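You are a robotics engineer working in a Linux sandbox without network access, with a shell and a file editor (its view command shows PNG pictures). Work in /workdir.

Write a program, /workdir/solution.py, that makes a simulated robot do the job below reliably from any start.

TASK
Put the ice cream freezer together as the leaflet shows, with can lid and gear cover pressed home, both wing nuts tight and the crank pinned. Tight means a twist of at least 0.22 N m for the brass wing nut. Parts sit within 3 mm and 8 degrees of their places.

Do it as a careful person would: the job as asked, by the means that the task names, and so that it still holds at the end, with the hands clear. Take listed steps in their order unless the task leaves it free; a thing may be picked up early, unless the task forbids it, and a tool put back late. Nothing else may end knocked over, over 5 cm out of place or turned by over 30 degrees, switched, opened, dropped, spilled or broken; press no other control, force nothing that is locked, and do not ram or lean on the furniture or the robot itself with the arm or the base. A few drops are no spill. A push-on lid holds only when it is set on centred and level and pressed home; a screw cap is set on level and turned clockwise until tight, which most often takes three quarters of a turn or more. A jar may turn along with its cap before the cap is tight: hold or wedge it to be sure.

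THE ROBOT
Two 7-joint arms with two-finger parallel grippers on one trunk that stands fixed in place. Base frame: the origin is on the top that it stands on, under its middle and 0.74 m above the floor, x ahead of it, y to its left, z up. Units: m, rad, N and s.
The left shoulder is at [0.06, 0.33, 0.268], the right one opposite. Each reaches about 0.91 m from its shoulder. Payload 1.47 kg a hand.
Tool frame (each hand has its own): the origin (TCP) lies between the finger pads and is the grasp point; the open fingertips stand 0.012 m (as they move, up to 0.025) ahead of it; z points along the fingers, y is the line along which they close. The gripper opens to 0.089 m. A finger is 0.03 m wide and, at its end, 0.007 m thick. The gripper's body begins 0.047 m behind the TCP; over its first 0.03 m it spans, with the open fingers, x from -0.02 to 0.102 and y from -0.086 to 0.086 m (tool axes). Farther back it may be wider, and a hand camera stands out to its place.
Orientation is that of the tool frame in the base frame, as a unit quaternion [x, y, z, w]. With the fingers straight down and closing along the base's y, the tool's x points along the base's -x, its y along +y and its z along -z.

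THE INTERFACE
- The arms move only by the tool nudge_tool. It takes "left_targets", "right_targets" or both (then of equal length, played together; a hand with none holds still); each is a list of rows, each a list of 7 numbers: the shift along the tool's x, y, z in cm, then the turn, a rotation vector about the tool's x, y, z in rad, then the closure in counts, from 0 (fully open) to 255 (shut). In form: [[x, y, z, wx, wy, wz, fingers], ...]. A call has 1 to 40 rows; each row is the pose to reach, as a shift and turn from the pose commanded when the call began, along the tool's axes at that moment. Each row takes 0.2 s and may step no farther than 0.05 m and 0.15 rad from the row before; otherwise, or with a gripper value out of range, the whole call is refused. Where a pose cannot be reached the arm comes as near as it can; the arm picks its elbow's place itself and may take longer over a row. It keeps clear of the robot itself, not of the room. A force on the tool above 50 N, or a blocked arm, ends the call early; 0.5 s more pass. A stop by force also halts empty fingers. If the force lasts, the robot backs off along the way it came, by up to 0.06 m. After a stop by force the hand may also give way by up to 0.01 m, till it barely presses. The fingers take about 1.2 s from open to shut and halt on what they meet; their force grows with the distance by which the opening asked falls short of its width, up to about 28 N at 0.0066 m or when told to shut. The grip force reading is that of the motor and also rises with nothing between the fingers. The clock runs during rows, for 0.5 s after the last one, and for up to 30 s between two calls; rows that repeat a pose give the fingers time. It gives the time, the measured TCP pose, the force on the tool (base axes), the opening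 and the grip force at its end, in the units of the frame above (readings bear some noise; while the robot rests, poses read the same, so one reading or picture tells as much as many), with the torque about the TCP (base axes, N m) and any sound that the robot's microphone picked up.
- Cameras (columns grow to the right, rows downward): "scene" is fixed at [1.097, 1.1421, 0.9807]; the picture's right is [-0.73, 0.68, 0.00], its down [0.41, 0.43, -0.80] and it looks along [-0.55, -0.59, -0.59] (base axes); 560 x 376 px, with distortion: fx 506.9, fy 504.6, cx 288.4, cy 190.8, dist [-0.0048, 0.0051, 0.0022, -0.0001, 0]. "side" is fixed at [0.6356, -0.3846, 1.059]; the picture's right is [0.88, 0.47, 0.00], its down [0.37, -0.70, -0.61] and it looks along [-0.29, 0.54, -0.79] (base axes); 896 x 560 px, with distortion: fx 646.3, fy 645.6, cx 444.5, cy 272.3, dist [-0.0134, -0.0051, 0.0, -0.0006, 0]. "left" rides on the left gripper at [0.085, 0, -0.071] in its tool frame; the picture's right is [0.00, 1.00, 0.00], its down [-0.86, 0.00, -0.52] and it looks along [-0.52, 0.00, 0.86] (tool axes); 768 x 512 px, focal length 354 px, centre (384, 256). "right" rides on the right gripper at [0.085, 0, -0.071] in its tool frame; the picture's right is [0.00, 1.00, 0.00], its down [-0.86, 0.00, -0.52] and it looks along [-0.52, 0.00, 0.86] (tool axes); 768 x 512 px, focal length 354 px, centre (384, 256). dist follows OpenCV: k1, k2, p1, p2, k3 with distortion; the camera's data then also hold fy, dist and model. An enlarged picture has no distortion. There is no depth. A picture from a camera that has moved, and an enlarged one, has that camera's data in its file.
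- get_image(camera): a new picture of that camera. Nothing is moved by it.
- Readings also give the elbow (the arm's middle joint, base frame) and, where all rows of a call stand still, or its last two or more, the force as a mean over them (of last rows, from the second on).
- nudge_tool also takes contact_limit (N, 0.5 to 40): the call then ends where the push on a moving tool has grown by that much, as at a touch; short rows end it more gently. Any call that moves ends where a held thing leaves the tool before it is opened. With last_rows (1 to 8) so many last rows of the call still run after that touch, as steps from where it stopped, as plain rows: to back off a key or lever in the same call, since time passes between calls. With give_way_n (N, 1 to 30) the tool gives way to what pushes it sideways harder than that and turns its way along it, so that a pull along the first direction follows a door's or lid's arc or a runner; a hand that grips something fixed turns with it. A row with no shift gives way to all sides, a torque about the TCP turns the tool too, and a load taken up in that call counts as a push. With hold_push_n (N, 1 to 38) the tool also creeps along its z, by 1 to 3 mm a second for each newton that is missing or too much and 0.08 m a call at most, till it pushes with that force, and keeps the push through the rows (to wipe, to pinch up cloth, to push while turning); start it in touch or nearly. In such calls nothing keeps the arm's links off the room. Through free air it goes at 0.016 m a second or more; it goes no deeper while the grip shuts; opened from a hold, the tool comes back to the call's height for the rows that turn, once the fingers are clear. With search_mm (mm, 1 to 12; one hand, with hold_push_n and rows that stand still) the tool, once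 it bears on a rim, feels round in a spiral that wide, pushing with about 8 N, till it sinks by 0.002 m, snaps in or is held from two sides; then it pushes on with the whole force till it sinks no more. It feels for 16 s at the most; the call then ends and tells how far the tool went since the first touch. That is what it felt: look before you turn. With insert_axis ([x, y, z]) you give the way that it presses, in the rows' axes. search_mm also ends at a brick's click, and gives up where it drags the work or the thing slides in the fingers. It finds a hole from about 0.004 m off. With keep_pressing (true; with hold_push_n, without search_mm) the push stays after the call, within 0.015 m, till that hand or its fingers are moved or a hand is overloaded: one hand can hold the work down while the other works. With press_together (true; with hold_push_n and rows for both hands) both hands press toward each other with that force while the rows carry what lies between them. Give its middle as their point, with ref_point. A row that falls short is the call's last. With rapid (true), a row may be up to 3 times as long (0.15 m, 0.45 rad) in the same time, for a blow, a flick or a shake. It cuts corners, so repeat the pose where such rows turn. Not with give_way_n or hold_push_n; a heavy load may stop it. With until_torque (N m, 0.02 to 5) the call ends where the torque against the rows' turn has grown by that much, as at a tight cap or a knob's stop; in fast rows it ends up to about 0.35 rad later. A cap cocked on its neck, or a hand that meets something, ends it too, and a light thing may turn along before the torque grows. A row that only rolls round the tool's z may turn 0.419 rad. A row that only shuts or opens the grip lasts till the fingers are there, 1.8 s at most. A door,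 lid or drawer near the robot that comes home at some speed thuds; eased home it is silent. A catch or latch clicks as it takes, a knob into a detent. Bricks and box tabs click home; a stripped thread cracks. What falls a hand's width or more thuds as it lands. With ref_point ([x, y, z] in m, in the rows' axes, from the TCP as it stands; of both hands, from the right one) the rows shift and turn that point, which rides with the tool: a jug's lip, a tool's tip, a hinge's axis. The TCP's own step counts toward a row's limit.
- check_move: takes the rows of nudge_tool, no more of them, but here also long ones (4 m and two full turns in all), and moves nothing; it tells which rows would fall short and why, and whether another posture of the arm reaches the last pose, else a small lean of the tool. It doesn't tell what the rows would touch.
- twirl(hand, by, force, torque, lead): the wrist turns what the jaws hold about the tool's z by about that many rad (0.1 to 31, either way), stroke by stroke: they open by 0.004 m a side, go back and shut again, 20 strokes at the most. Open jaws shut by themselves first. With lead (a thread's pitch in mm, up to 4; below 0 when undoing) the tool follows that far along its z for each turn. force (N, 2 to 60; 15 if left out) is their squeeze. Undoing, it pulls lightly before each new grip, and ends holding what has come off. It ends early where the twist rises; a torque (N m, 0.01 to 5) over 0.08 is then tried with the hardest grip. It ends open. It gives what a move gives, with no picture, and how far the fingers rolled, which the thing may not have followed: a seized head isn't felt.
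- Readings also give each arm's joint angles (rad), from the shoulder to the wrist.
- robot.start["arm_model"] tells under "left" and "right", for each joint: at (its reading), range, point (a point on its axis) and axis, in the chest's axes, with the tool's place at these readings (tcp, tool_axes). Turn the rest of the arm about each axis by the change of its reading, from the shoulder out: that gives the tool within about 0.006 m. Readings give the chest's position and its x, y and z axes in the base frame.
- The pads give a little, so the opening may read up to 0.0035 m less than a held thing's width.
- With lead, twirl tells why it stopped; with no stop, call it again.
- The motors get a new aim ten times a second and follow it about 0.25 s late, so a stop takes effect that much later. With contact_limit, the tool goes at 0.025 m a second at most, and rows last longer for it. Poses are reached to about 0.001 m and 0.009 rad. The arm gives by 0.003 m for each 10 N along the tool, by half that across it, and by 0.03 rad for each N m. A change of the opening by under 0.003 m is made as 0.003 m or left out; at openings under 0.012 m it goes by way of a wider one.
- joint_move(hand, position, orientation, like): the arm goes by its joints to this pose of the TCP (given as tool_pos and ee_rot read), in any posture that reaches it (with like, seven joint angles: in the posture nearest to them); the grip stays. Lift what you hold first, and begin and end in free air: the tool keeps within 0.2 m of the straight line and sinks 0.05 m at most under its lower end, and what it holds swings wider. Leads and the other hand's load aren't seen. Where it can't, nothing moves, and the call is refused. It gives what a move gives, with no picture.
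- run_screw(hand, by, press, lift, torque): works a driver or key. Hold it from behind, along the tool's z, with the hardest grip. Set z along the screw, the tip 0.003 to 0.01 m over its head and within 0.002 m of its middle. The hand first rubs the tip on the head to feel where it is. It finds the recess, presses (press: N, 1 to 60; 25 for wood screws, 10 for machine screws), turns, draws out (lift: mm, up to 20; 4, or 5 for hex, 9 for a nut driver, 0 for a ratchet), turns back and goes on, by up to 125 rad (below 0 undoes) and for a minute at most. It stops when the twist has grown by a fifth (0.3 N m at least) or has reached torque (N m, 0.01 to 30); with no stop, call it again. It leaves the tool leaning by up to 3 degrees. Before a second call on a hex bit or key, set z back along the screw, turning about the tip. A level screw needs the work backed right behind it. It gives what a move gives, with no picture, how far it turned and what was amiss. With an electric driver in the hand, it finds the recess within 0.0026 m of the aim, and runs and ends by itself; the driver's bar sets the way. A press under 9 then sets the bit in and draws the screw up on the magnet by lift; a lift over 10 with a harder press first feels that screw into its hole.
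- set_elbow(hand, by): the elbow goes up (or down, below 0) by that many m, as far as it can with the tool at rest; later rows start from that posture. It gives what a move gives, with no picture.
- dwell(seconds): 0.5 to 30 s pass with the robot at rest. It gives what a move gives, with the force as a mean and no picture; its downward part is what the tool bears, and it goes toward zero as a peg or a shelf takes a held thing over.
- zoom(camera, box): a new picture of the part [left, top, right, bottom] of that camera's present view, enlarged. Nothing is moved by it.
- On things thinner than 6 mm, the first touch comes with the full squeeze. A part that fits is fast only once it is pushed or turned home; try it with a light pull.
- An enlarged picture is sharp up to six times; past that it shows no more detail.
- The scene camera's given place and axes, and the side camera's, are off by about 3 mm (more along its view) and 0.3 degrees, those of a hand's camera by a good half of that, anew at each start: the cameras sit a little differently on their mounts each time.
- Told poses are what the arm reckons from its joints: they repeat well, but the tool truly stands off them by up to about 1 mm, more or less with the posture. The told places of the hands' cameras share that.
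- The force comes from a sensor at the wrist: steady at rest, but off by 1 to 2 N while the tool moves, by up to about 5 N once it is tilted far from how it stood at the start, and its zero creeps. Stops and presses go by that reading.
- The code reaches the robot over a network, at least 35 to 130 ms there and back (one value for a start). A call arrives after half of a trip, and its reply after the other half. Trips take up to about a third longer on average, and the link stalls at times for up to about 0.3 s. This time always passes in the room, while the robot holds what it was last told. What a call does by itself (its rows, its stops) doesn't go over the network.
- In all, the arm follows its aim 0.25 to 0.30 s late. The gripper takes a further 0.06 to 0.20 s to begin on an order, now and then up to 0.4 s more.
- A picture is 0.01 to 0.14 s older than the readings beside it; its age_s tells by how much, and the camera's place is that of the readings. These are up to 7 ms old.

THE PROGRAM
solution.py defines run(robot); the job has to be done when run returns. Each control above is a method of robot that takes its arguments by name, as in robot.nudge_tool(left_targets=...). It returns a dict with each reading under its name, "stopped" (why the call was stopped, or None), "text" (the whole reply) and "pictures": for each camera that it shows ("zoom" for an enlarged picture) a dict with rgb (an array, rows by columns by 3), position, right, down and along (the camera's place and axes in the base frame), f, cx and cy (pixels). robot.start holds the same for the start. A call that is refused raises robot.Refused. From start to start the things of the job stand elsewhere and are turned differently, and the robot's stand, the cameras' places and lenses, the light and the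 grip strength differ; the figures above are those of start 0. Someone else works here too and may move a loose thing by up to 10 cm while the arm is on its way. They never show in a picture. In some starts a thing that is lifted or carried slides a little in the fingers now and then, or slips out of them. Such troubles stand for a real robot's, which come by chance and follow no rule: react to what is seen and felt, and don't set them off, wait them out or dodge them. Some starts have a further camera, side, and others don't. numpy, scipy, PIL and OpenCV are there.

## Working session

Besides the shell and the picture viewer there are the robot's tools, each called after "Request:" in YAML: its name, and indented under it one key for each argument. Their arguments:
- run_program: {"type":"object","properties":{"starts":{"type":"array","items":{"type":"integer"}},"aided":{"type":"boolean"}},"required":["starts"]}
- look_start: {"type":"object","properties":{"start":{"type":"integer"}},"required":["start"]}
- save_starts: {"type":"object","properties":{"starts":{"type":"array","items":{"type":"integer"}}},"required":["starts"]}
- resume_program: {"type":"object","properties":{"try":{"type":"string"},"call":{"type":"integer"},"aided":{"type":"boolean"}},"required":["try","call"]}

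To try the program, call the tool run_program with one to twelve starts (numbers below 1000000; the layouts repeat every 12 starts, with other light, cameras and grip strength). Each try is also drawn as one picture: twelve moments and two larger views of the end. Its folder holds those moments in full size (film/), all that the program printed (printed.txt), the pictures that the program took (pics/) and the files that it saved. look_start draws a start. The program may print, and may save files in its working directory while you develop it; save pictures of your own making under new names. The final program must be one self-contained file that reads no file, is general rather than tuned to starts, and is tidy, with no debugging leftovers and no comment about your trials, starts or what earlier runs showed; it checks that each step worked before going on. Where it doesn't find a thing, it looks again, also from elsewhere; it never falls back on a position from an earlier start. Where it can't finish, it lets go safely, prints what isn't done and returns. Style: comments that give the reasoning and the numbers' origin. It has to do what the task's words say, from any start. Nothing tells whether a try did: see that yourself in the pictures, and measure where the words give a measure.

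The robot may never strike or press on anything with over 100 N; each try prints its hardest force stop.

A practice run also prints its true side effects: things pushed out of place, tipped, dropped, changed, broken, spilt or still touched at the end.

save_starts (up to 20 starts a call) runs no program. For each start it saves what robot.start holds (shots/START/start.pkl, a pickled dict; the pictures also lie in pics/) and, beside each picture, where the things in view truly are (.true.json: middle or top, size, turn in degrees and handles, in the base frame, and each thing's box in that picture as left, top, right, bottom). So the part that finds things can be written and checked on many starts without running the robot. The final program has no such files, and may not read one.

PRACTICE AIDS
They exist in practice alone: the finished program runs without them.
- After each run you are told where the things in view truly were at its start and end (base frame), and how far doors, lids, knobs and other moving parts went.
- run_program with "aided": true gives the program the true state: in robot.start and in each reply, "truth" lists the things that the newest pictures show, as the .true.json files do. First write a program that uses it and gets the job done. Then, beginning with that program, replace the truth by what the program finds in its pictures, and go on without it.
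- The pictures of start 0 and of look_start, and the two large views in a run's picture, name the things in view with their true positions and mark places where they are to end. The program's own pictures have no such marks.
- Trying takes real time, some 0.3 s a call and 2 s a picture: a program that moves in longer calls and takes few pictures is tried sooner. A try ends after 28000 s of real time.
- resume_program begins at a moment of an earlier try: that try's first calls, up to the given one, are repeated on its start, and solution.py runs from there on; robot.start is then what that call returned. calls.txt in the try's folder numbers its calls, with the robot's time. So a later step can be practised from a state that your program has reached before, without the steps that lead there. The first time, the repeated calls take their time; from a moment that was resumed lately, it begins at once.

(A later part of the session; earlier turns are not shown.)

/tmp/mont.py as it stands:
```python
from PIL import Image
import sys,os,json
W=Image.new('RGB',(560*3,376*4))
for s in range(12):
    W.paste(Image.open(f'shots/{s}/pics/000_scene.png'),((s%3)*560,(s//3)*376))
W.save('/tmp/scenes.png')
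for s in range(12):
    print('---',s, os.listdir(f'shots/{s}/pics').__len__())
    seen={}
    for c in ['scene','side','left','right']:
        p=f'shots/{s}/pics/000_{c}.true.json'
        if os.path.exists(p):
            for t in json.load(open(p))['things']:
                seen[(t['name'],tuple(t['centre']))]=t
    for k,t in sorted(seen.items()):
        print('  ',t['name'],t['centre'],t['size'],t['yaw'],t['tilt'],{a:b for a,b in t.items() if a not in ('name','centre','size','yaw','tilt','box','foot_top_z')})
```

```bash
cd /workdir; cat src/e_hand.py dev/shapes0.py dev/ba.py
```

```text
# ---------------------------------------------------------------------------
# Moving and looking
# ---------------------------------------------------------------------------

def pointing(yaw, lean=0.0):
    """Fingers down, the camera on the side that yaw points to; lean swings the hand to that side."""
    return turn(EZ * yaw) @ turn(EY * lean) @ turn(EX * math.pi)


def counts(width):
    """The closure for an opening, from the gripper's own readings."""
    return float(np.interp(width, (0, .0187, .030, .0439, .0668, OPEN), (255, 201, 169, 128, 64, 0)))


class Arm:
    """One arm with its hand and camera."""

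    def __init__(self, job, side):
        self.job, self.side = job, side
        self.chain = Chain(job.robot.start, side)
        self.other = None
        self.aim = self.pose                # the pose last commanded: rows count from it
        self.closure = counts(self.width)
        self.mount = MOUNT
        self.held = None                    # name of the part in the hand
        self.hold = None                    # its pose in the tool frame

    def read(self, name):
        return np.array(self.job.state[f'{self.side}_{name}'])

    @property
    def pose(self):
        T = move(*self.read('tool_pos'))
        T[:3, :3] = Rotation.from_quat(self.read('ee_rot')).as_matrix()
        return T

    @property
    def joints(self):
        return self.read('joint angles')

    @property
    def width(self):
        return min(max(float(self.read('width')), 0), OPEN)

    @property
    def force(self):
        return self.read('wrist_force')

    @property
    def wall(self):
        return self.job.wall

    def room(self, width=None, without=(), load=None):
        if load is None and self.held:
            load = SHAPES[self.held], self.hold
        things = [(SHAPES[name], T) for name, T in self.job.places.items() if name not in without and name != self.held]
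        return Room(self, things, self.width if width is None else width, load)

    def _settle(self, aim):
        """Note what is commanded now: aim, unless the tool has ended clearly elsewhere."""
        off = inv(aim) @ self.pose
        self.aim = aim if norm(off[:3, 3]) < .0025 and norm(rotvec(off)) < .025 else self.pose

    def play(self, poses, **options):
        """Go through poses, one row each; returns the reply."""
        for first in range(0, len(poses), 40):
            steps = [inv(self.aim) @ T for T in poses[first:first + 40]]
            rows = [[*map(float, T[:3, 3] * 100), *map(float, rotvec(T)), self.closure] for T in steps]
            reply = self.job.call('nudge_tool', **{f'{self.side}_targets': rows}, **options)
            if reply['stopped'] or 'hold_push_n' in options:
                self.aim = self.pose
                break
            self._settle(poses[first:first + 40][-1])
        return reply

    def glide(self, *goals, step=.03, spin=.12, **options):
        """Go straight through the goals, in rows of at most step (m) and spin (rad)."""
        poses = []
        for A, B in zip((self.aim, *goals), goals):
            rows = int(max(norm(B[:3, 3] - A[:3, 3]) / step, norm(rotvec(inv(A) @ B)) / spin)) + 1
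            poses += [between(A, B, (k + 1) / rows) for k in range(rows)]
        return self.play(poses, **options)

    def jaws(self, width):
        self.closure = counts(width)
        return self.play([self.aim])

    def travel(self, goal):
        """Bring the arm to the posture goal through free air."""
        for _ in range(4):
            way = self.room().route(self.joints, goal)
            if way is None:
                raise Trouble(f'the {self.side} arm finds no free way')
            if all(self._swing(a, b) for a, b in zip(way, way[1:])):
                return
        raise Trouble(f'the {self.side} arm does not get where it should')

    def _swing(self, a, b):
        """One straight way in joint space, in pieces that the robot takes as they are."""
        T = self.chain.pose(b)
        line = self.chain.balls(np.linspace(a, b, 9))[1][:, :3, 3]
        bow = norm(line - np.linspace(line[0], line[-1], 9)).max()
        if bow > .1 or line[:, 2].min() < line[[0, -1], 2].min() - .025:
            return self._swing(a, (a + b) / 2) and self._swing((a + b) / 2, b)
        try:
            reply = self.job.call('joint_move', hand=self.side, position=T[:3, 3].tolist(), like=b.tolist(),
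                                  orientation=Rotation.from_matrix(T[:3, :3]).as_quat().tolist())
        except self.job.robot.Refused as refusal:
            raise Trouble(f'the {self.side} arm refuses a way: {refusal}') from None
        self._settle(T)
        if reply['stopped'] and not self.held:
            raise Trouble(f'the {self.side} arm was stopped on its way: {reply["stopped"]}')
        return not reply['stopped'] and np.abs(self.joints - b).max() < .15

    def picture(self, points=None, rim=.006):
        """A view from the hand camera; given points, one enlarged to show them and a rim round them."""
        if points is None:
            picture = self.job.call('get_image', camera=self.side)['pictures'][self.side]
        else:
            lens = self.job.robot.start['pictures'][self.side]
            size = np.array(lens['rgb'].shape[1::-1])
            p = apply(inv(self.pose @ self.mount), np.atleast_2d(points))
            depth = np.maximum(p[:, 2:], .03)
            pixels, extra = lens['f'] * p[:, :2] / depth + (lens['cx'], lens['cy']), lens['f'] * rim / depth
            low, high = np.clip((pixels - extra).min(0), 0, size), np.clip((pixels + extra).max(0), 0, size)
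            half = size / 2 * np.clip(((high - low) / size).max(), 1 / 6, 1)
            if half[0] > .45 * size[0]:
                return self.picture()
            middle = np.clip((low + high) / 2, half, size - half)
            window = [int(round(x)) for x in (*(middle - half), *(middle + half))]
            picture = self.job.call('zoom', camera=self.side, box=window)['pictures']['zoom']
        view = View(picture, self.pose @ self.mount)
        view.blockers = [(hand_shape(self.width), self.pose)]
        return view

    def calibrate(self):
        """Find how the camera truly sits on the hand from the outline of the open fingers."""
        fingers = FingerLines()
        views = [self.picture(apply(self.pose, lines.reshape(-1, 3))) for lines in (fingers.ends[:4], fingers.ends[4:])]
        for view in views:
            view.place(self.mount)
            view.blockers = []
        # The mount is off by some 1 mm across the view, 2 mm along it and 2 mrad.
        T, quality = fit(fingers, np.eye(4), views, (.0012, .0012, .0025, .002, .002, .002), axes=MOUNT[:3, :3])
        if quality > .7:
            self.mount = inv(T) @ self.mount
        return quality > .7
def ring(r0,r1,z0,z1,sides=40): return lathe([(r0,z0),(r1,z0),(r1,z1),(r0,z1)],sides)
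def along_y(f,x=0,z=0): return put(f,x=x,z=z,about=EX,by=-90)
C16=1/math.cos(math.pi/16)
DIMS=dict(
 tub=dict(t_ro=93,t_ri=83,t_h=185,t_bo=80,t_bi=70,t_f=12,e_x0=86,e_x1=118,e_y=14,e_z0=187,e_z1=197,s_x=105,s_r=4,s_h=216,s_t=3,s_z=219,p_x=14,p_y0=80,p_y1=95,r_o=58.5,r_i=54,r_z=24),
 can=dict(c_r=48,c_i=45,c_h=155),
 dasher=dict(d_r=4,d_l=206,d_o=43,d_i=35,d_t=2,d_z0=10,d_z1=128,b_1=22,b_2=69,b_3=116,b_w=5,b_t=1.5),
 lid=dict(l_r=52,l_h=12,l_k=12,l_z=28,l_b=4.5),
 frame=dict(f_x=119,f_y=13,f_z=8,f_hx=105,f_hr=4.5,h_o=30,h_i=27,h_z=32,h_f=6,h_b=4.5,u_r=11,u_z=19,u_y=102,u_w=10,q=6,q_y=136,q_h=128,q_r=2.8),
 nut=dict(n_r=9,n_h=11.5,n_b=3.5,n_t=2,w1=3,w2x=18,w2=7,w3x=24,w3=17,w4x=21.5,w4=24,w5x=14.5,w5=23,w6=11.5),
 gear=dict(g_r=21.5,g_h=4,g_k=9.5,g_kz=9,g_z=26,g_b=4.3),
 cover=dict(v_r=30,v_h=12,v_k=8,v_kz=19,v_z=35),
 crank=dict(k_s=11,k_t=8,k_b=6.3,a_t=3,a_w=7,a_l=93,k_l=85,k_r0=7,k_y1=20,k_r1=11,k_y2=55,k_r2=12,k_y3=68,k_r3=9),
 pin=dict(i_r=2.5,i_z=22,i_k=6,i_h=40),
 block=dict(o_w=22,o_h=28),
 leaflet=dict(j_w=210,j_d=140,j_h=265))
def tub(d):
    g=type('D',(),d); P=[('wood',lathe([(0,0),(g.t_bo*C16,0),(g.t_ro*C16,g.t_h),(g.t_ri*C16,g.t_h),(g.t_bi*C16,g.t_f),(0,g.t_f)],16)),('steel',ring(g.r_i,g.r_o,g.t_f,g.r_z)),('steel',box(-g.p_x,g.p_x,g.p_y0,g.p_y1,g.t_h,g.e_z1))]
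    for a in(0,180): P+=[('steel',put(box(g.e_x0,g.e_x1,-g.e_y,g.e_y,g.e_z0,g.e_z1),by=a)),('steel',put(put(lathe([(0,g.e_z1),(g.s_r,g.e_z1),(g.s_r,g.s_h),(g.s_t,g.s_z),(0,g.s_z)],20),x=g.s_x),by=a))]
    return Shape(*P,spacing=4*MM)
def can(d):
    g=type('D',(),d); return Shape(('steel',lathe([(0,0),(g.c_r,0),(g.c_r,g.c_h),(g.c_i,g.c_h),(g.c_i,3),(0,3)],48)),spacing=4*MM)
def dasher(d):
    g=type('D',(),d); P=[('steel',rod(g.d_r,0,g.d_l,16))]
    for a in(0,90,180,270):
        P+=[('wood',put(box(g.d_i,g.d_o,-g.d_t,g.d_t,g.d_z0,g.d_z1),by=a))]+[('steel',put(box(3,g.d_i+1,-g.b_t,g.b_t,z-g.b_w,z+g.b_w),by=a)) for z in(g.b_1,g.b_2,g.b_3)]
    return Shape(*P)
def lid(d):
    g=type('D',(),d); return Shape(('steel',lathe([(g.l_b,0),(g.l_r,0),(g.l_r,g.l_h),(g.l_k,g.l_h),(g.l_k,g.l_z),(g.l_b,g.l_z)],48)))
def frame(d):
    g=type('D',(),d); P=[('green',lathe([(g.h_b,0),(g.h_o,0),(g.h_o,g.h_z),(g.h_i,g.h_z),(g.h_i,g.h_f),(g.h_b,g.h_f)])),('green',along_y(rod(g.u_r,28,g.u_y),z=g.u_z)),('green',box(-g.u_w,g.u_w,28,g.u_y,0,g.f_z)),('steel',box(-g.q,g.q,g.u_y,g.q_y,g.u_z-g.q,g.u_z+g.q)),('dark',put(rod(g.q_r,g.u_z-g.q-.05,g.u_z+g.q+.05,16),y=g.q_h))]
    for a in(0,180): P+=[('green',put(box(27.5,g.f_x,-g.f_y,g.f_y,0,g.f_z),by=a)),('dark',put(put(rod(g.f_hr,-.05,g.f_z+.05,20),x=g.f_hx),by=a))]
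    return Shape(*P)
def nut(d):
    g=type('D',(),d); w=put(prism([(8,g.w1-.4),(g.w2x,g.w2),(g.w3x,g.w3),(g.w4x,g.w4),(g.w5x,g.w5),(8,g.w6-2)],-g.n_t,g.n_t),about=EX,by=90)
    return Shape(('brass',ring(g.n_b,g.n_r,0,g.n_h,24)),('brass',w),('brass',put(w,by=180)),spacing=2*MM)
def gear(d):
    g=type('D',(),d); return Shape(('brass',lathe([(g.g_b,0),(g.g_r,0),(g.g_r,g.g_h),(g.g_k,g.g_kz),(g.g_k,g.g_z),(g.g_b,g.g_z)],32)))
def cover(d):
    g=type('D',(),d); return Shape(('green',lathe([(0,0),(g.v_r,0),(g.v_r,g.v_h),(g.v_k,g.v_kz),(g.v_k,g.v_z),(0,g.v_z)])))
def crank(d):
    g=type('D',(),d); s2=2**.5
    return Shape(('green',along_y(ring(g.k_b*s2,g.k_s*s2,-g.k_t,g.k_t,4))),('green',box(-g.a_w,g.a_w,-g.a_t,g.a_t,-g.a_l,-g.k_s+.5)),('red',along_y(lathe([(0,g.a_t),(g.k_r0,g.a_t),(g.k_r1,g.k_y1),(g.k_r2,g.k_y2),(g.k_r3,g.k_y3),(0,g.k_y3)],24),z=-g.k_l)))
def pin(d):
    g=type('D',(),d); return Shape(('steel',rod(g.i_r,0,g.i_z,16)),('red',rod(g.i_k,g.i_z,g.i_h)),spacing=2*MM)
def block(d):
    g=type('D',(),d); return Shape(('brown',box(-g.o_w,g.o_w,-g.o_w,g.o_w,0,g.o_h)))
def leaflet(d):
    g=type('D',(),d); return Shape(('steel',put(prism([(0,0),(-g.j_d,g.j_h),(-193,0)],-g.j_w,g.j_w),about=EX,by=90)),spacing=8*MM)
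BUILD={k:globals()[k] for k in DIMS}
ALLD={k:v for d in DIMS.values() for k,v in d.items()}
SHAPES={k:b(ALLD) for k,b in BUILD.items()}
SHAPES['nut 1']=SHAPES['nut 2']=SHAPES['nut']
def true_places(truth):
    P={}
    for t in truth:
        n=t['name']; c=np.array(t['centre']); Y=turn(EZ*t['yaw']*DEG); base=move(c[0],c[1],0)
        if n=='ice cream tub': P['tub']=base@Y@turn(-EZ*90*DEG)
        elif n=='gear frame': P['frame']=base@Y@turn(-EZ*90*DEG)@move(y=-.053)
        elif n=='ice cream dasher': P['dasher']=move(*c)@Y@turn(EY*90*DEG)@turn(EZ*45*DEG)@move(z=-.103)
        elif n=='freezer crank': P['crank']=move(*c)@Y@turn(-EZ*90*DEG)@turn(EY*90*DEG)@move(y=-.03,z=.043)
        elif n=='brass wing nut': P['nut 2' if 'nut 1' in P else 'nut 1']=move(*c)@Y@turn(EX*90*DEG)@move(z=-.012)
        elif n=='leaflet': P['leaflet']=base@Y@turn(-EZ*90*DEG)@move(x=.0965)
        else:
            k={'cream can':'can','cream can lid':'lid','bevel gear':'gear','gear cover':'cover','crank pin':'pin','pin block':'block'}.get(n)
            if k: P[k]=base@Y
    return P
import sys,json,pickle,glob,os
import numpy as np, cv2
np.set_printoptions(precision=3,suppress=True,linewidth=170)
def load(*names):
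    for n in names: exec(compile(open('/workdir/src/'+n+'.py').read(),n,'exec'),globals())
load('a_geom','c_vision')
def pic(name):
    j=json.load(open(name+'.json')); j['rgb']=cv2.imread(name+'.png')[...,::-1].copy(); return j
def outline_idx(shape,T,view,count):
    eye = apply(inv(T), view.eye)
    facing = np.einsum('ijk,ik->ij', shape.sides, eye - shape.ends[:, 0]) > 0
    idx=np.flatnonzero((facing[:, 0] != facing[:, 1]) | (facing.any(1) & shape.sharp))
    idx=idx[(view.depth(apply(T, shape.ends[idx])) > .02).all(1)]; ends=shape.ends[idx]
    pixels = view.project(apply(T, ends)); run = np.r_[0, np.cumsum(norm(pixels[:, 1] - pixels[:, 0]) + 1e-6)]
    at = np.arange(1, run[-1], max(2., run[-1] / (6 * count))); k = np.searchsorted(run, at) - 1
    t=((at - run[k]) / (run[k + 1] - run[k])); P=ends[k,0]+(ends[k,1]-ends[k,0])*t[:,None]
    m=np.flatnonzero(view.inside(view.project(apply(T,P)))); m=m[::max(1,len(m)//(2*count))]; m=m[view.sees(apply(T,P[m]),[(shape,T)])]
    return idx[k[m]],t[m]
def ba(builders,dims,free,obs,poses,cams,psig,csig=(.002,.003),reaches=(8,6,4,3,2.5,2,2),count=300,minc=10,verbose=True):
    """obs: (pic, camkey, builder key, pose key, blockers)"""
    p0={k:v.copy() for k,v in poses.items()}; d0=dict(dims)
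    ix={}; n=0
    for k in cams: ix['c',k]=n; n+=6
    for k in poses: ix['p',k]=n; n+=6
    for k in free: ix['d',k]=n; n+=1
    views=[View(o[0]) for o in obs]; told=[v.pose.copy() for v in views]
    for reach in reaches:
        S={k:b(dims) for k,b in builders.items()}; D={}
        for k,b in builders.items():
            for f in free:
                s=b({**dims,f:dims[f]+.01})
                if s.ends.shape!=S[k].ends.shape: print('topology',f); continue
                d=(s.ends-S[k].ends)/.01
                if np.abs(d).max()>1e-9: D[k,f]=d
        H=np.zeros((n,n)); g=np.zeros(n); stats=[]
        for o,v,t0 in zip(obs,views,told):
            v.pose=t0@cams[o[1]]; v.eye=v.pose[:3,3]; v.blockers=o[4] if len(o)>4 else []; s=S[o[2]]; T=poses[o[3]]
            k,t=outline_idx(s,T,v,count)
            if len(k)<5: stats.append((0,0)); continue
            al=s.ends[k,1]-s.ends[k,0]; e=Edges(v,T,s.ends[k,0]+al*t[:,None],unit(al),T[:3,3])
            off,con=e.nearest(reach,max(1,reach/4)); way=e.jacobian[:,:3]
            A=np.zeros((len(k),n)); i=ix['p',o[3]]; A[:,i:i+6]=e.jacobian
            i=ix['c',o[1]]; Rc=v.pose[:3,:3]; A[:,i:i+3]=-way@Rc; A[:,i+3:i+6]=-np.cross(e.points-v.eye,way)@Rc
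            for f in free:
                if (o[2],f) in D: d=D[o[2],f][k]; A[:,ix['d',f]]=np.einsum('ij,ij->i',way@T[:3,:3],d[:,0]+(d[:,1]-d[:,0])*t[:,None])
            w=(con>minc)*con/(con+25)/(1+(off/(reach/2.5))**2)**2/(reach/3)**2/10
            H+=(A.T*w)@A; g+=(A.T*w)@off; ok=(con>minc)&(abs(off)<1.5); stats.append((ok.mean(),np.sqrt((off[ok]**2).mean()) if ok.any() else 0))
        for k in cams:
            i=ix['c',k]; s=np.repeat(csig,3); H[range(i,i+6),range(i,i+6)]+=1/s**2; g[i:i+6]-=np.r_[cams[k][:3,3],rotvec(cams[k])]/s**2
        for k in poses:
            i=ix['p',k]; s=np.array(psig(k)); H[range(i,i+6),range(i,i+6)]+=1/s**2; g[i:i+6]-=np.r_[poses[k][:3,3]-p0[k][:3,3],rotvec(poses[k]@inv(p0[k]))]/s**2
        for k in free: i=ix['d',k]; H[i,i]+=1/2.**2; g[i]-=(dims[k]-d0[k])/2.**2
        x=np.linalg.solve(H,g)
        for k in cams: i=ix['c',k]; cams[k]=cams[k]@move(*x[i:i+3])@turn(x[i+3:i+6])
        for k in poses: i=ix['p',k]; poses[k]=displaced(poses[k],x[i:i+6],poses[k][:3,3])
        for k in free: dims[k]+=x[ix['d',k]]
    C=np.sqrt(np.diag(np.linalg.inv(H)))
    if verbose: print(' '.join(f'{k}={dims[k]:.2f}({C[ix["d",k]]:.2f})' for k in free)); print('inliers',np.array(stats)[:24,0].round(2),'rms',np.mean(np.array(stats)[:,1]).round(2))
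    return views
def overlay(view,items,sc=1,count=900,gamma=1):
    im=cv2.resize((255*(view.rgb[...,::-1]/255.)**gamma).astype(np.uint8),None,fx=sc,fy=sc,interpolation=cv2.INTER_CUBIC)
    for s,T in items:
        P,_=outline(s,T,view,count)
        for u in (view.project(apply(T,P))+.5)*sc-.5: cv2.circle(im,(int(round(u[0]*8)),int(round(u[1]*8))),5,(255,0,255),-1,cv2.LINE_AA,3)
    return im
def grid(ims,cols,out='/tmp/a.png',w=None):
    if w: ims=[cv2.resize(i,(w,int(i.shape[0]*w/i.shape[1])),interpolation=cv2.INTER_AREA) for i in ims]
    h=max(i.shape[0] for i in ims); w=max(i.shape[1] for i in ims); W=np.zeros((h*((len(ims)+cols-1)//cols),w*cols,3),np.uint8)
    for k,i in enumerate(ims): W[k//cols*h:k//cols*h+i.shape[0],k%cols*w:k%cols*w+i.shape[1]]=i
    cv2.imwrite(out,W)
```

View /workdir/start0/pics/000_side.png

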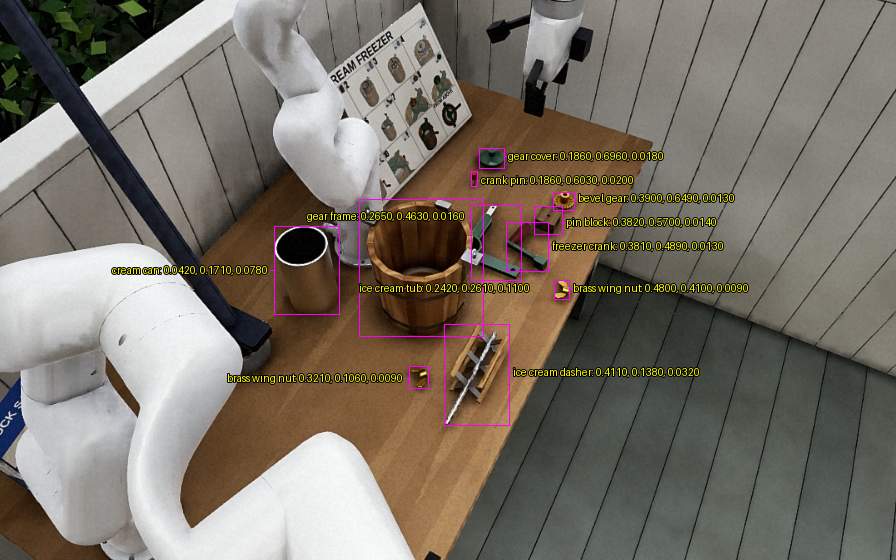

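```bash
cd /workdir; cat solution.py; ls runs/003_start9/pics runs/006_start0/pics runs/006_start0 | head -150; ls shots/0 shots/0/pics; cat shots/0/pics/*side.true.json | head -60
```

```text
import numpy as np, json, pickle, time
from PIL import Image
from scipy.spatial.transform import Rotation as Rot
np.set_printoptions(precision=4,suppress=True,linewidth=160)
def Rz(a): return Rot.from_rotvec([0,0,a]).as_matrix()
def Ry(a): return Rot.from_rotvec([0,a,0]).as_matrix()
def Rx(a): return Rot.from_rotvec([a,0,0]).as_matrix()
DOWN=np.diag([-1.,1,-1])
CAMP=np.array([.085,0,-.071]); CAMA=np.arctan2(.5175,.8557)
def down(yaw): return Rz(yaw)@DOWN
class B:
    def __init__(s,robot):
        s.r=robot; s.last=robot.start; s.g={h:(0 if s.last[h+'_width']>0.085 else 255) for h in('left','right')}; s.truth=robot.start.get('truth')
    def call(s,n,**k):
        r=getattr(s.r,n)(**k)
        if 'left_tool_pos' in r: s.last=r
        if r.get('truth'): s.truth=r['truth']
        return r
    def pose(s,h): return np.array(s.last[h+'_tool_pos']),Rot.from_quat(s.last[h+'_ee_rot']).as_matrix()
    def rows(s,h,p,R,g,step=.045,rs=.14):
        p0,R0=s.pose(h)
        d=R0.T@(np.asarray(p)-p0); w=Rot.from_matrix(R0.T@R).as_rotvec()
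        n=max(1,int(np.ceil(max(np.linalg.norm(d)/step,np.linalg.norm(w)/rs))))
        return [[*(d*100*k/n),*(w*k/n),g] for k in range(1,n+1)]
    def go(s,h,p=None,R=None,g=None,step=.045,rs=.14,v=False,**k):
        p0,R0=s.pose(h)
        if p is None: p=p0
        if R is None: R=R0
        if g is not None: s.g[h]=g
        while True:
            rows=s.rows(h,p,R,s.g[h],step,rs)
            r=s.call('nudge_tool',**{h+'_targets':[[float(x) for x in q] for q in rows[:40]]},**k)
            if len(rows)<=40 or r['stopped']: break
        p1,R1=s.pose(h)
        e=np.linalg.norm(p1-p); 
        if v or r['stopped'] or e>.003: print('go',h,np.array(p),'->',p1,'rot err',Rot.from_matrix(R1@R.T).as_rotvec(),'stop',r['stopped'],'F',r[h+'_wrist_force'],'T',r[h+'_ft_torque'],'w',r[h+'_width'],r[h+'_grasp_force'],'|',s.extra(r))
        return r
    def extra(s,r):
        return ' / '.join(l for l in r['text'].split('\n') if not l.startswith(('left_','right_','chest','time_s')))
    def jm(s,h,p,R,**k):
        try:
            r=s.call('joint_move',hand=h,position=[float(x) for x in p],orientation=[float(x) for x in Rot.from_matrix(R).as_quat()],**k)
            print('jm',h,np.array(p),r['stopped'],r[h+'_joint angles'],s.extra(r))
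            return r
        except s.r.Refused as e:
            print('jm refused',p,e); return None
    def save(s,pic,name):
        Image.fromarray(pic['rgb']).save(name+'.png')
        json.dump({**{k:(v.tolist() if hasattr(v,'tolist') else v) for k,v in pic.items() if k!='rgb'},'state':{k:v for k,v in s.last.items() if k.startswith(('left_','right_'))}},open(name+'.json','w'))
    def shot(s,cam,name):
        r=s.call('get_image',camera=cam); s.save(r['pictures'][cam],name); return r['pictures'][cam]
    def zoom(s,cam,box,name):
        r=s.call('zoom',camera=cam,box=[int(round(x)) for x in box]); s.save(r['pictures']['zoom'],name); return r['pictures']['zoom']
    def view(s,h,t,dist,yaw,pitch=0):
        # camera looks at t from dist; pitch 0 = straight down, CAMA = fingers straight down
        R=down(yaw)@Ry(CAMA-pitch)
        a=R@np.array([-np.sin(CAMA),0,np.cos(CAMA)])
        return np.asarray(t)-a*dist-R@CAMP,R
    def zat(s,cam,t,rad,name):
        if cam in('left','right'):
            p,R=s.pose(cam); c=p+R@CAMP; M=R@np.array([[0,1,0],[-np.cos(CAMA),0,-np.sin(CAMA)],[-np.sin(CAMA),0,np.cos(CAMA)]]).T
            f,cx,cy,W,H=353.5,384,256,768,512
        else:
            P=s.r.start['pictures'].get(cam) or s.call('get_image',camera=cam)['pictures'][cam]; c=P['position']; M=np.array([P['right'],P['down'],P['along']]).T; f,cx,cy=P['f'],P['cx'],P['cy']; H,W=P['rgb'].shape[:2]
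        q=M.T@(np.asarray(t)-c); u=cx+f*q[0]/q[2]; v=cy+f*q[1]/q[2]; r=min(f*rad/q[2],H/2-1)
        u=np.clip(u,1.5*r,W-1.5*r); v=np.clip(v,r,H-r)
        return s.zoom(cam,[max(0,u-1.5*r),v-r,min(W,u+1.5*r),v+r],name)
    def T(s,name,i=0):
        return [t for t in s.truth if t['name']==name][i]
def natural(ch,h,p,R,near=None):
    sg=1 if h=='right' else -1; a=np.arctan2(p[1]-ch[h].P[0,1],p[0]-.06)
    S=np.array([[sg*a,0,0,1.6,t5,t6,t] for t in(-2.5,-1,0,1,2.5) for t5,t6 in((0,1.5),(1.2,1.2),(-1.2,1.2),(0,.3))]); Q,e=ch[h].ik(np.array(p),R,S,margin=.1)
    i=np.argmin(e*1000+np.abs(Q[:,2])+.5*np.abs(Q[:,4])+.05*abs(Q[:,6])); return Q[i],e[i]
def jmn(b,ch,h,p,R):
    l,e=natural(ch,h,p,R)
    if e>1e-3: print('unreachable',h,p); return None
    return b.jm(h,p,R,like=[float(x) for x in l])
import numpy as np
from scipy.spatial.transform import Rotation as Rot
def rotv(w): return Rot.from_rotvec(w).as_matrix()
def logR(R): return Rot.from_matrix(R).as_rotvec()
def skew(a): return np.array([[0,-a[2],a[1]],[a[2],0,-a[0]],[-a[1],a[0],0]])
class Chain:
    def __init__(s,start,hand):
        m=start['arm_model'][hand]; C=np.array(start['chest axes']).T; c=np.array(start['chest position'])
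        P=np.array(m['point'])@C.T+c; A=np.array(m['axis'])@C.T; A/=np.linalg.norm(A,axis=1)[:,None]
        tcp=C@m['tcp']+c; T=Rot.from_matrix(C@np.array(m['tool_axes']).T).as_matrix()
        for i,a in enumerate(m['at']):
            R=rotv(-a*A[i]); P[i+1:]=(P[i+1:]-P[i])@R.T+P[i]; A[i+1:]=A[i+1:]@R.T; tcp=R@(tcp-P[i])+P[i]; T=R@T
        s.P,s.A,s.tcp,s.T=P,A,tcp,T; s.lo,s.hi=np.array(m['range']).T
        s.K=np.array([skew(a) for a in A]); s.K2=s.K@s.K
    def frames(s,Q):
        Q=np.atleast_2d(Q); n=len(Q); Rs=np.empty((n,8,3,3)); ts=np.empty((n,8,3)); Rs[:,0]=np.eye(3); ts[:,0]=0
        L=np.eye(3)+np.sin(Q)[...,None,None]*s.K+(1-np.cos(Q))[...,None,None]*s.K2
        for i in range(7):
            Rs[:,i+1]=Rs[:,i]@L[:,i]; ts[:,i+1]=ts[:,i]+(Rs[:,i]-Rs[:,i+1])@s.P[i]
        return Rs,ts
    def fk(s,Q,jac=False):
        Rs,ts=s.frames(Q); p=Rs[:,7]@s.tcp+ts[:,7]; R=Rs[:,7]@s.T
        if not jac: return p,R
        a=np.einsum('nkij,kj->nki',Rs[:,:7],s.A); o=np.einsum('nkij,kj->nki',Rs[:,:7],s.P)+ts[:,:7]
        return p,R,np.concatenate([np.cross(a,p[:,None]-o),a],2).transpose(0,2,1)
    def ik(s,p,R,Q,it=40,margin=.03):
        Q=np.array(np.atleast_2d(Q),float)
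        for _ in range(it):
            pp,RR,J=s.fk(Q,True)
            e=np.concatenate([p-pp,Rot.from_matrix(R@RR.transpose(0,2,1)).as_rotvec()*.2],1); J[:,3:]*=.2
            err=np.linalg.norm(e,axis=1)
            if err.max()<2e-5: break
            lam=(1e-5+.05*err**2+.002*err)[:,None,None]
            d=(J.transpose(0,2,1)@np.linalg.solve(J@J.transpose(0,2,1)+lam*np.eye(6),e[...,None]))[...,0]
            d*=np.minimum(1,.5/(np.abs(d).max(1)+1e-9))[:,None]
            Q=np.clip(Q+d,s.lo+margin,s.hi-margin)
        return Q,err
def run(robot):
    b=B(robot); ch={k:Chain(robot.start,k) for k in('left','right')}; h='right'
    def q(h): return np.array(b.last[h+'_joint angles'])
    def jq(h,l):
        l=np.array(l,float);p,R=ch[h].fk(l); t=b.last['time_s']; q0=q(h)
        try: b.call('joint_move',hand=h,position=p[0].tolist(),orientation=Rot.from_matrix(R[0]).as_quat().tolist(),like=l.tolist())
        except robot.Refused as e: print('ref',e)
        print('step',(l-q0).round(2),'miss',(q(h)-l).round(3),'dt %.1f'%(b.last['time_s']-t),((b.pose(h)[0]-p[0])*1000).round(1),(logR(b.pose(h)[1]@R[0].T)*1000).round(0))
    jmn(b,ch,'right',[.45,-.33,.40],down(np.pi/2))
    jq(h,[0,-.3,0,1.8,0,1.6,0])
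    p,R=ch[h].fk(q(h))
    for a in (.1,.3,.6,1.2,0,-1.,0):
        Q,e=ch[h].ik(p[0],R[0],[a,-.3,-a,1.8,0,1.6,0]); jq(h,Q[0])
    jq(h,[0,0.05,0,1.8,0,1.3,0]); jq(h,[.5,0.05,-.5,1.8,0,1.3,0]); jq(h,[.5,0.05,-1.2,1.8,0,1.3,0]);jq(h,[-.5,0.05,0,1.8,0,1.3,0]);jq(h,[0,-.3,0,1.8,0,1.6,0])
    jq(h,[0,-.3,0,1.8,0,1.6,1.5]);jq(h,[0,-.3,0,1.8,0,1.6,-1.5]);jq(h,[0.1,-.3,0,1.8,0,1.6,-1.5]);jq(h,[0.1,-.3,0,1.8,1,1.2,-1.5]);jq(h,[0.1,-.3,0,1.8,-1,1.2,-1.5]);jq(h,[0,-.3,0,1.8,0,1.6,0])
    # fine positioning
    rng=np.random.default_rng(0)
    for k in range(4):
        p=np.array([.42,-.3,.25])+rng.uniform(-.04,.04,3); R=down(np.pi+rng.uniform(-1,1))
        for i in range(5):
            b.go(h,p,R); print('fine',k,i,((b.pose(h)[0]-p)*1000).round(1),(logR(b.pose(h)[1]@R.T)*1000).round(0))
    p0,R0=b.pose(h)
    for i in range(10):
        b.call('nudge_tool',right_targets=[[.02,0,0,0,0,0,0]]); print('0.2mm',(R0.T@(b.pose(h)[0]-p0)*1000).round(1),(logR(b.pose(h)[1]@R0.T)*1000).round(0))
    for i in range(6):
        b.call('nudge_tool',right_targets=[[0,-.03,0,0,0,0,0]]); print('-0.3mm y',(R0.T@(b.pose(h)[0]-p0)*1000).round(1),(logR(b.pose(h)[1]@R0.T)*1000).round(0))
    for i in range(8):
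        b.call('nudge_tool',right_targets=[[0,0,.5,0,0,0,0]]); print('5mm z',(R0.T@(b.pose(h)[0]-p0)*1000).round(1),(logR(b.pose(h)[1]@R0.T)*1000).round(0))
    print(b.last['text'])
runs/003_start9/pics:
000_left.json
000_left.png
000_right.json
000_right.png
000_scene.json
000_scene.png
000_side.json
000_side.png
004_left.json
004_left.png
005_zoom.json
005_zoom.png
006_zoom.json
006_zoom.png
007_zoom.json
007_zoom.png
008_zoom.json
008_zoom.png
009_zoom.json
009_zoom.png
010_zoom.json
010_zoom.png
011_zoom.json
011_zoom.png
012_zoom.json
012_zoom.png
013_zoom.json
013_zoom.png
017_zoom.json
017_zoom.png
019_zoom.json
019_zoom.png
021_zoom.json
021_zoom.png
025_zoom.json
025_zoom.png
027_zoom.json
027_zoom.png
030_zoom.json
030_zoom.png
033_zoom.json
033_zoom.png
036_zoom.json
036_zoom.png
038_zoom.json
038_zoom.png
042_zoom.json
042_zoom.png
044_zoom.json
044_zoom.png
047_zoom.json
047_zoom.png
050_zoom.json
050_zoom.png
053_zoom.json
053_zoom.png
055_zoom.json
055_zoom.png
058_zoom.json
058_zoom.png
062_zoom.json
062_zoom.png
065_zoom.json
065_zoom.png

runs/006_start0:
arm0.json
arm0.png
arm1.json
arm1.png
arm1scene.json
arm1scene.png
arm1side.json
arm1side.png
arm2.json
arm2.png
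arm3.json
arm3.png
arm3scene.json
arm3scene.png
arm3side.json
arm3side.png
calls.txt
dash1.json
dash1.png
dash2.json
dash2.png
film
film.png
frame1.json
frame1.png
frame1b.json
frame1b.png
frame1c.json
frame1c.png
frame2.json
frame2.png
frame2b.json
frame2b.png
frame2c.json
frame2c.png
lid0.json
lid0.png
lid1.json
lid1.png
nut0.json
nut0.png
nut1.json
nut1.png
nut2.json
nut2.png
pics
printed.txt
solution.py
tub0.json
tub0.png
tub0b.json
tub0b.png
tub1.json
tub1.png
tub1b.json
tub1b.png
tub2.json
tub2.png
tub2b.json
tub2b.png
tub2c.json
tub2c.png
tub3.json
tub3.png
tub3b.json
tub3b.png

runs/006_start0/pics:
000_left.json
000_left.png
000_right.json
000_right.png
000_scene.json
000_scene.png
000_side.json
000_side.png
008_left.json
008_left.png
010_left.json
010_left.png
011_scene.json
011_scene.png
012_side.json
shots/0:
pics
start.pkl

shots/0/pics:
000_left.json
000_left.png
000_left.true.json
000_right.json
000_right.png
000_right.true.json
000_scene.json
000_scene.png
000_scene.true.json
000_side.json
000_side.png
000_side.true.json
{"time_s": 0.0, "things": [{"name": "ice cream tub", "centre": [0.242, 0.261, 0.11], "size": [0.189, 0.236, 0.219], "yaw": 90.0, "tilt": 0, "foot_top_z": [0.0, 0.219], "box": [359, 199, 483, 336]}, {"name": "cream can", "centre": [0.042, 0.171, 0.078], "size": [0.096, 0.096, 0.155], "yaw": 103.0, "tilt": 0, "foot_top_z": [0.0, 0.155], "box": [274, 226, 339, 314]}, {"name": "ice cream dasher", "centre": [0.411, 0.138, 0.032], "size": [0.064, 0.064, 0.206], "yaw": -89.0, "tilt": 90, "foot_top_z": [0.0, 0.064], "box": [444, 324, 509, 425]}, {"name": "gear frame", "centre": [0.265, 0.463, 0.016], "size": [0.166, 0.238, 0.032], "yaw": 90.0, "tilt": 0, "foot_top_z": [0.0, 0.032], "box": [471, 205, 521, 280]}, {"name": "bevel gear", "centre": [0.39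, 0.649, 0.013], "size": [0.045, 0.043, 0.026], "yaw": -170.0, "tilt": 0, "foot_top_z": [0.0, 0.026], "box": [553, 192, 574, 210]}, {"name": "freezer crank", "centre": [0.381, 0.489, 0.013], "size": [0.077, 0.024, 0.104], "yaw": 78.0, "tilt": 87, "foot_top_z": [-0.004, 0.029], "box": [506, 222, 548, 271]}, {"name": "crank pin", "centre": [0.186, 0.603, 0.02], "size": [0.012, 0.012, 0.04], "yaw": 10.0, "tilt": 0, "foot_top_z": [0.0, 0.04], "box": [471, 171, 477, 186]}, {"name": "cream can lid", "centre": [0.333, -0.172, 0.014], "size": [0.104, 0.104, 0.028], "yaw": 166.0, "tilt": 0, "foot_top_z": [0.0, 0.028]}, {"name": "brass wing nut", "centre": [0.321, 0.106, 0.009], "size": [0.048, 0.018, 0.024], "yaw": -39.0, "tilt": 90, "foot_top_z": [0.0, 0.018], "box": [409, 366, 428, 388]}, {"name": "brass wing nut", "centre": [0.48, 0.41, 0.009], "size": [0.048, 0.018, 0.024], "yaw": -79.0, "tilt": 90, "foot_top_z": [0.0, 0.018], "box": [554, 280, 569, 299]}, {"name": "gear cover", "centre": [0.186, 0.696, 0.018], "size": [0.06, 0.06, 0.035], "yaw": 83.0, "tilt": 0, "foot_top_z": [0.0, 0.035], "box": [479, 148, 504, 168]}, {"name": "pin block", "centre": [0.382, 0.57, 0.014], "size": [0.044, 0.044, 0.028], "yaw": 90.0, "tilt": 0, "foot_top_z": [0.0, 0.028], "box": [534, 206, 562, 234]}]}
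```

```bash
cd /workdir; cat dev/mont.py; ls runs/003_start9; P=runs/003_start9/pics; python3 dev/mont.py /tmp/a.png 3 640 $P/005_zoom.png $P/006_zoom.png $P/007_zoom.png $P/008_zoom.png $P/009_zoom.png $P/010_zoom.png $P/011_zoom.png $P/012_zoom.png $P/013_zoom.png;  python3 dev/mont.py /tmp/b.png 4 480 $P/0{17,19,21,25,27,30,33,36,38,42,44,47,50,53,55,58}_zoom.png; R=runs/006_start0; python3 dev/mont.py /tmp/c.png 4 480 $R/{dash1,dash2,frame1,frame1b,frame1c,frame2,frame2b,frame2c,lid0,lid1,nut0,nut1,nut2,tub0,tub1,tub2}.png
```

```text
import sys
from PIL import Image
# usage: mont.py out cols width files...
out,cols,w=sys.argv[1],int(sys.argv[2]),int(sys.argv[3]); fs=sys.argv[4:]
ims=[Image.open(f).convert('RGB') for f in fs]
h=max(int(i.height*w/i.width) for i in ims)
W=Image.new('RGB',(cols*w,((len(ims)+cols-1)//cols)*h))
for k,i in enumerate(ims): W.paste(i.resize((w,int(i.height*w/i.width)),Image.LANCZOS),((k%cols)*w,(k//cols)*h))
W.save(out)
bevel_gear_0.json
bevel_gear_0.png
bevel_gear_1.json
bevel_gear_1.png
bevel_gear_2.json
bevel_gear_2.png
calls.txt
crank_pin_0.json
crank_pin_0.png
crank_pin_1.json
crank_pin_1.png
crank_pin_2.json
crank_pin_2.png
film
film.png
freezer_crank_0.json
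freezer_crank_0.png
freezer_crank_1.json
freezer_crank_1.png
freezer_crank_2.json
freezer_crank_2.png
gear_cover_0.json
gear_cover_0.png
gear_cover_1.json
gear_cover_1.png
gear_cover_2.json
gear_cover_2.png
gear_frame_0.json
gear_frame_0.png
gear_frame_1.json
gear_frame_1.png
gear_frame_2.json
gear_frame_2.png
ice_cream_tub_0.json
ice_cream_tub_0.png
ice_cream_tub_1.json
ice_cream_tub_1.png
ice_cream_tub_2.json
ice_cream_tub_2.png
leaf.json
leaf.png
leaf_00.json
leaf_00.png
leaf_01.json
leaf_01.png
leaf_02.json
leaf_02.png
leaf_10.json
leaf_10.png
leaf_11.json
leaf_11.png
leaf_12.json
leaf_12.png
leaf_20.json
leaf_20.png
leaf_21.json
leaf_21.png
leaf_22.json
leaf_22.png
pics
printed.txt
solution.py
```

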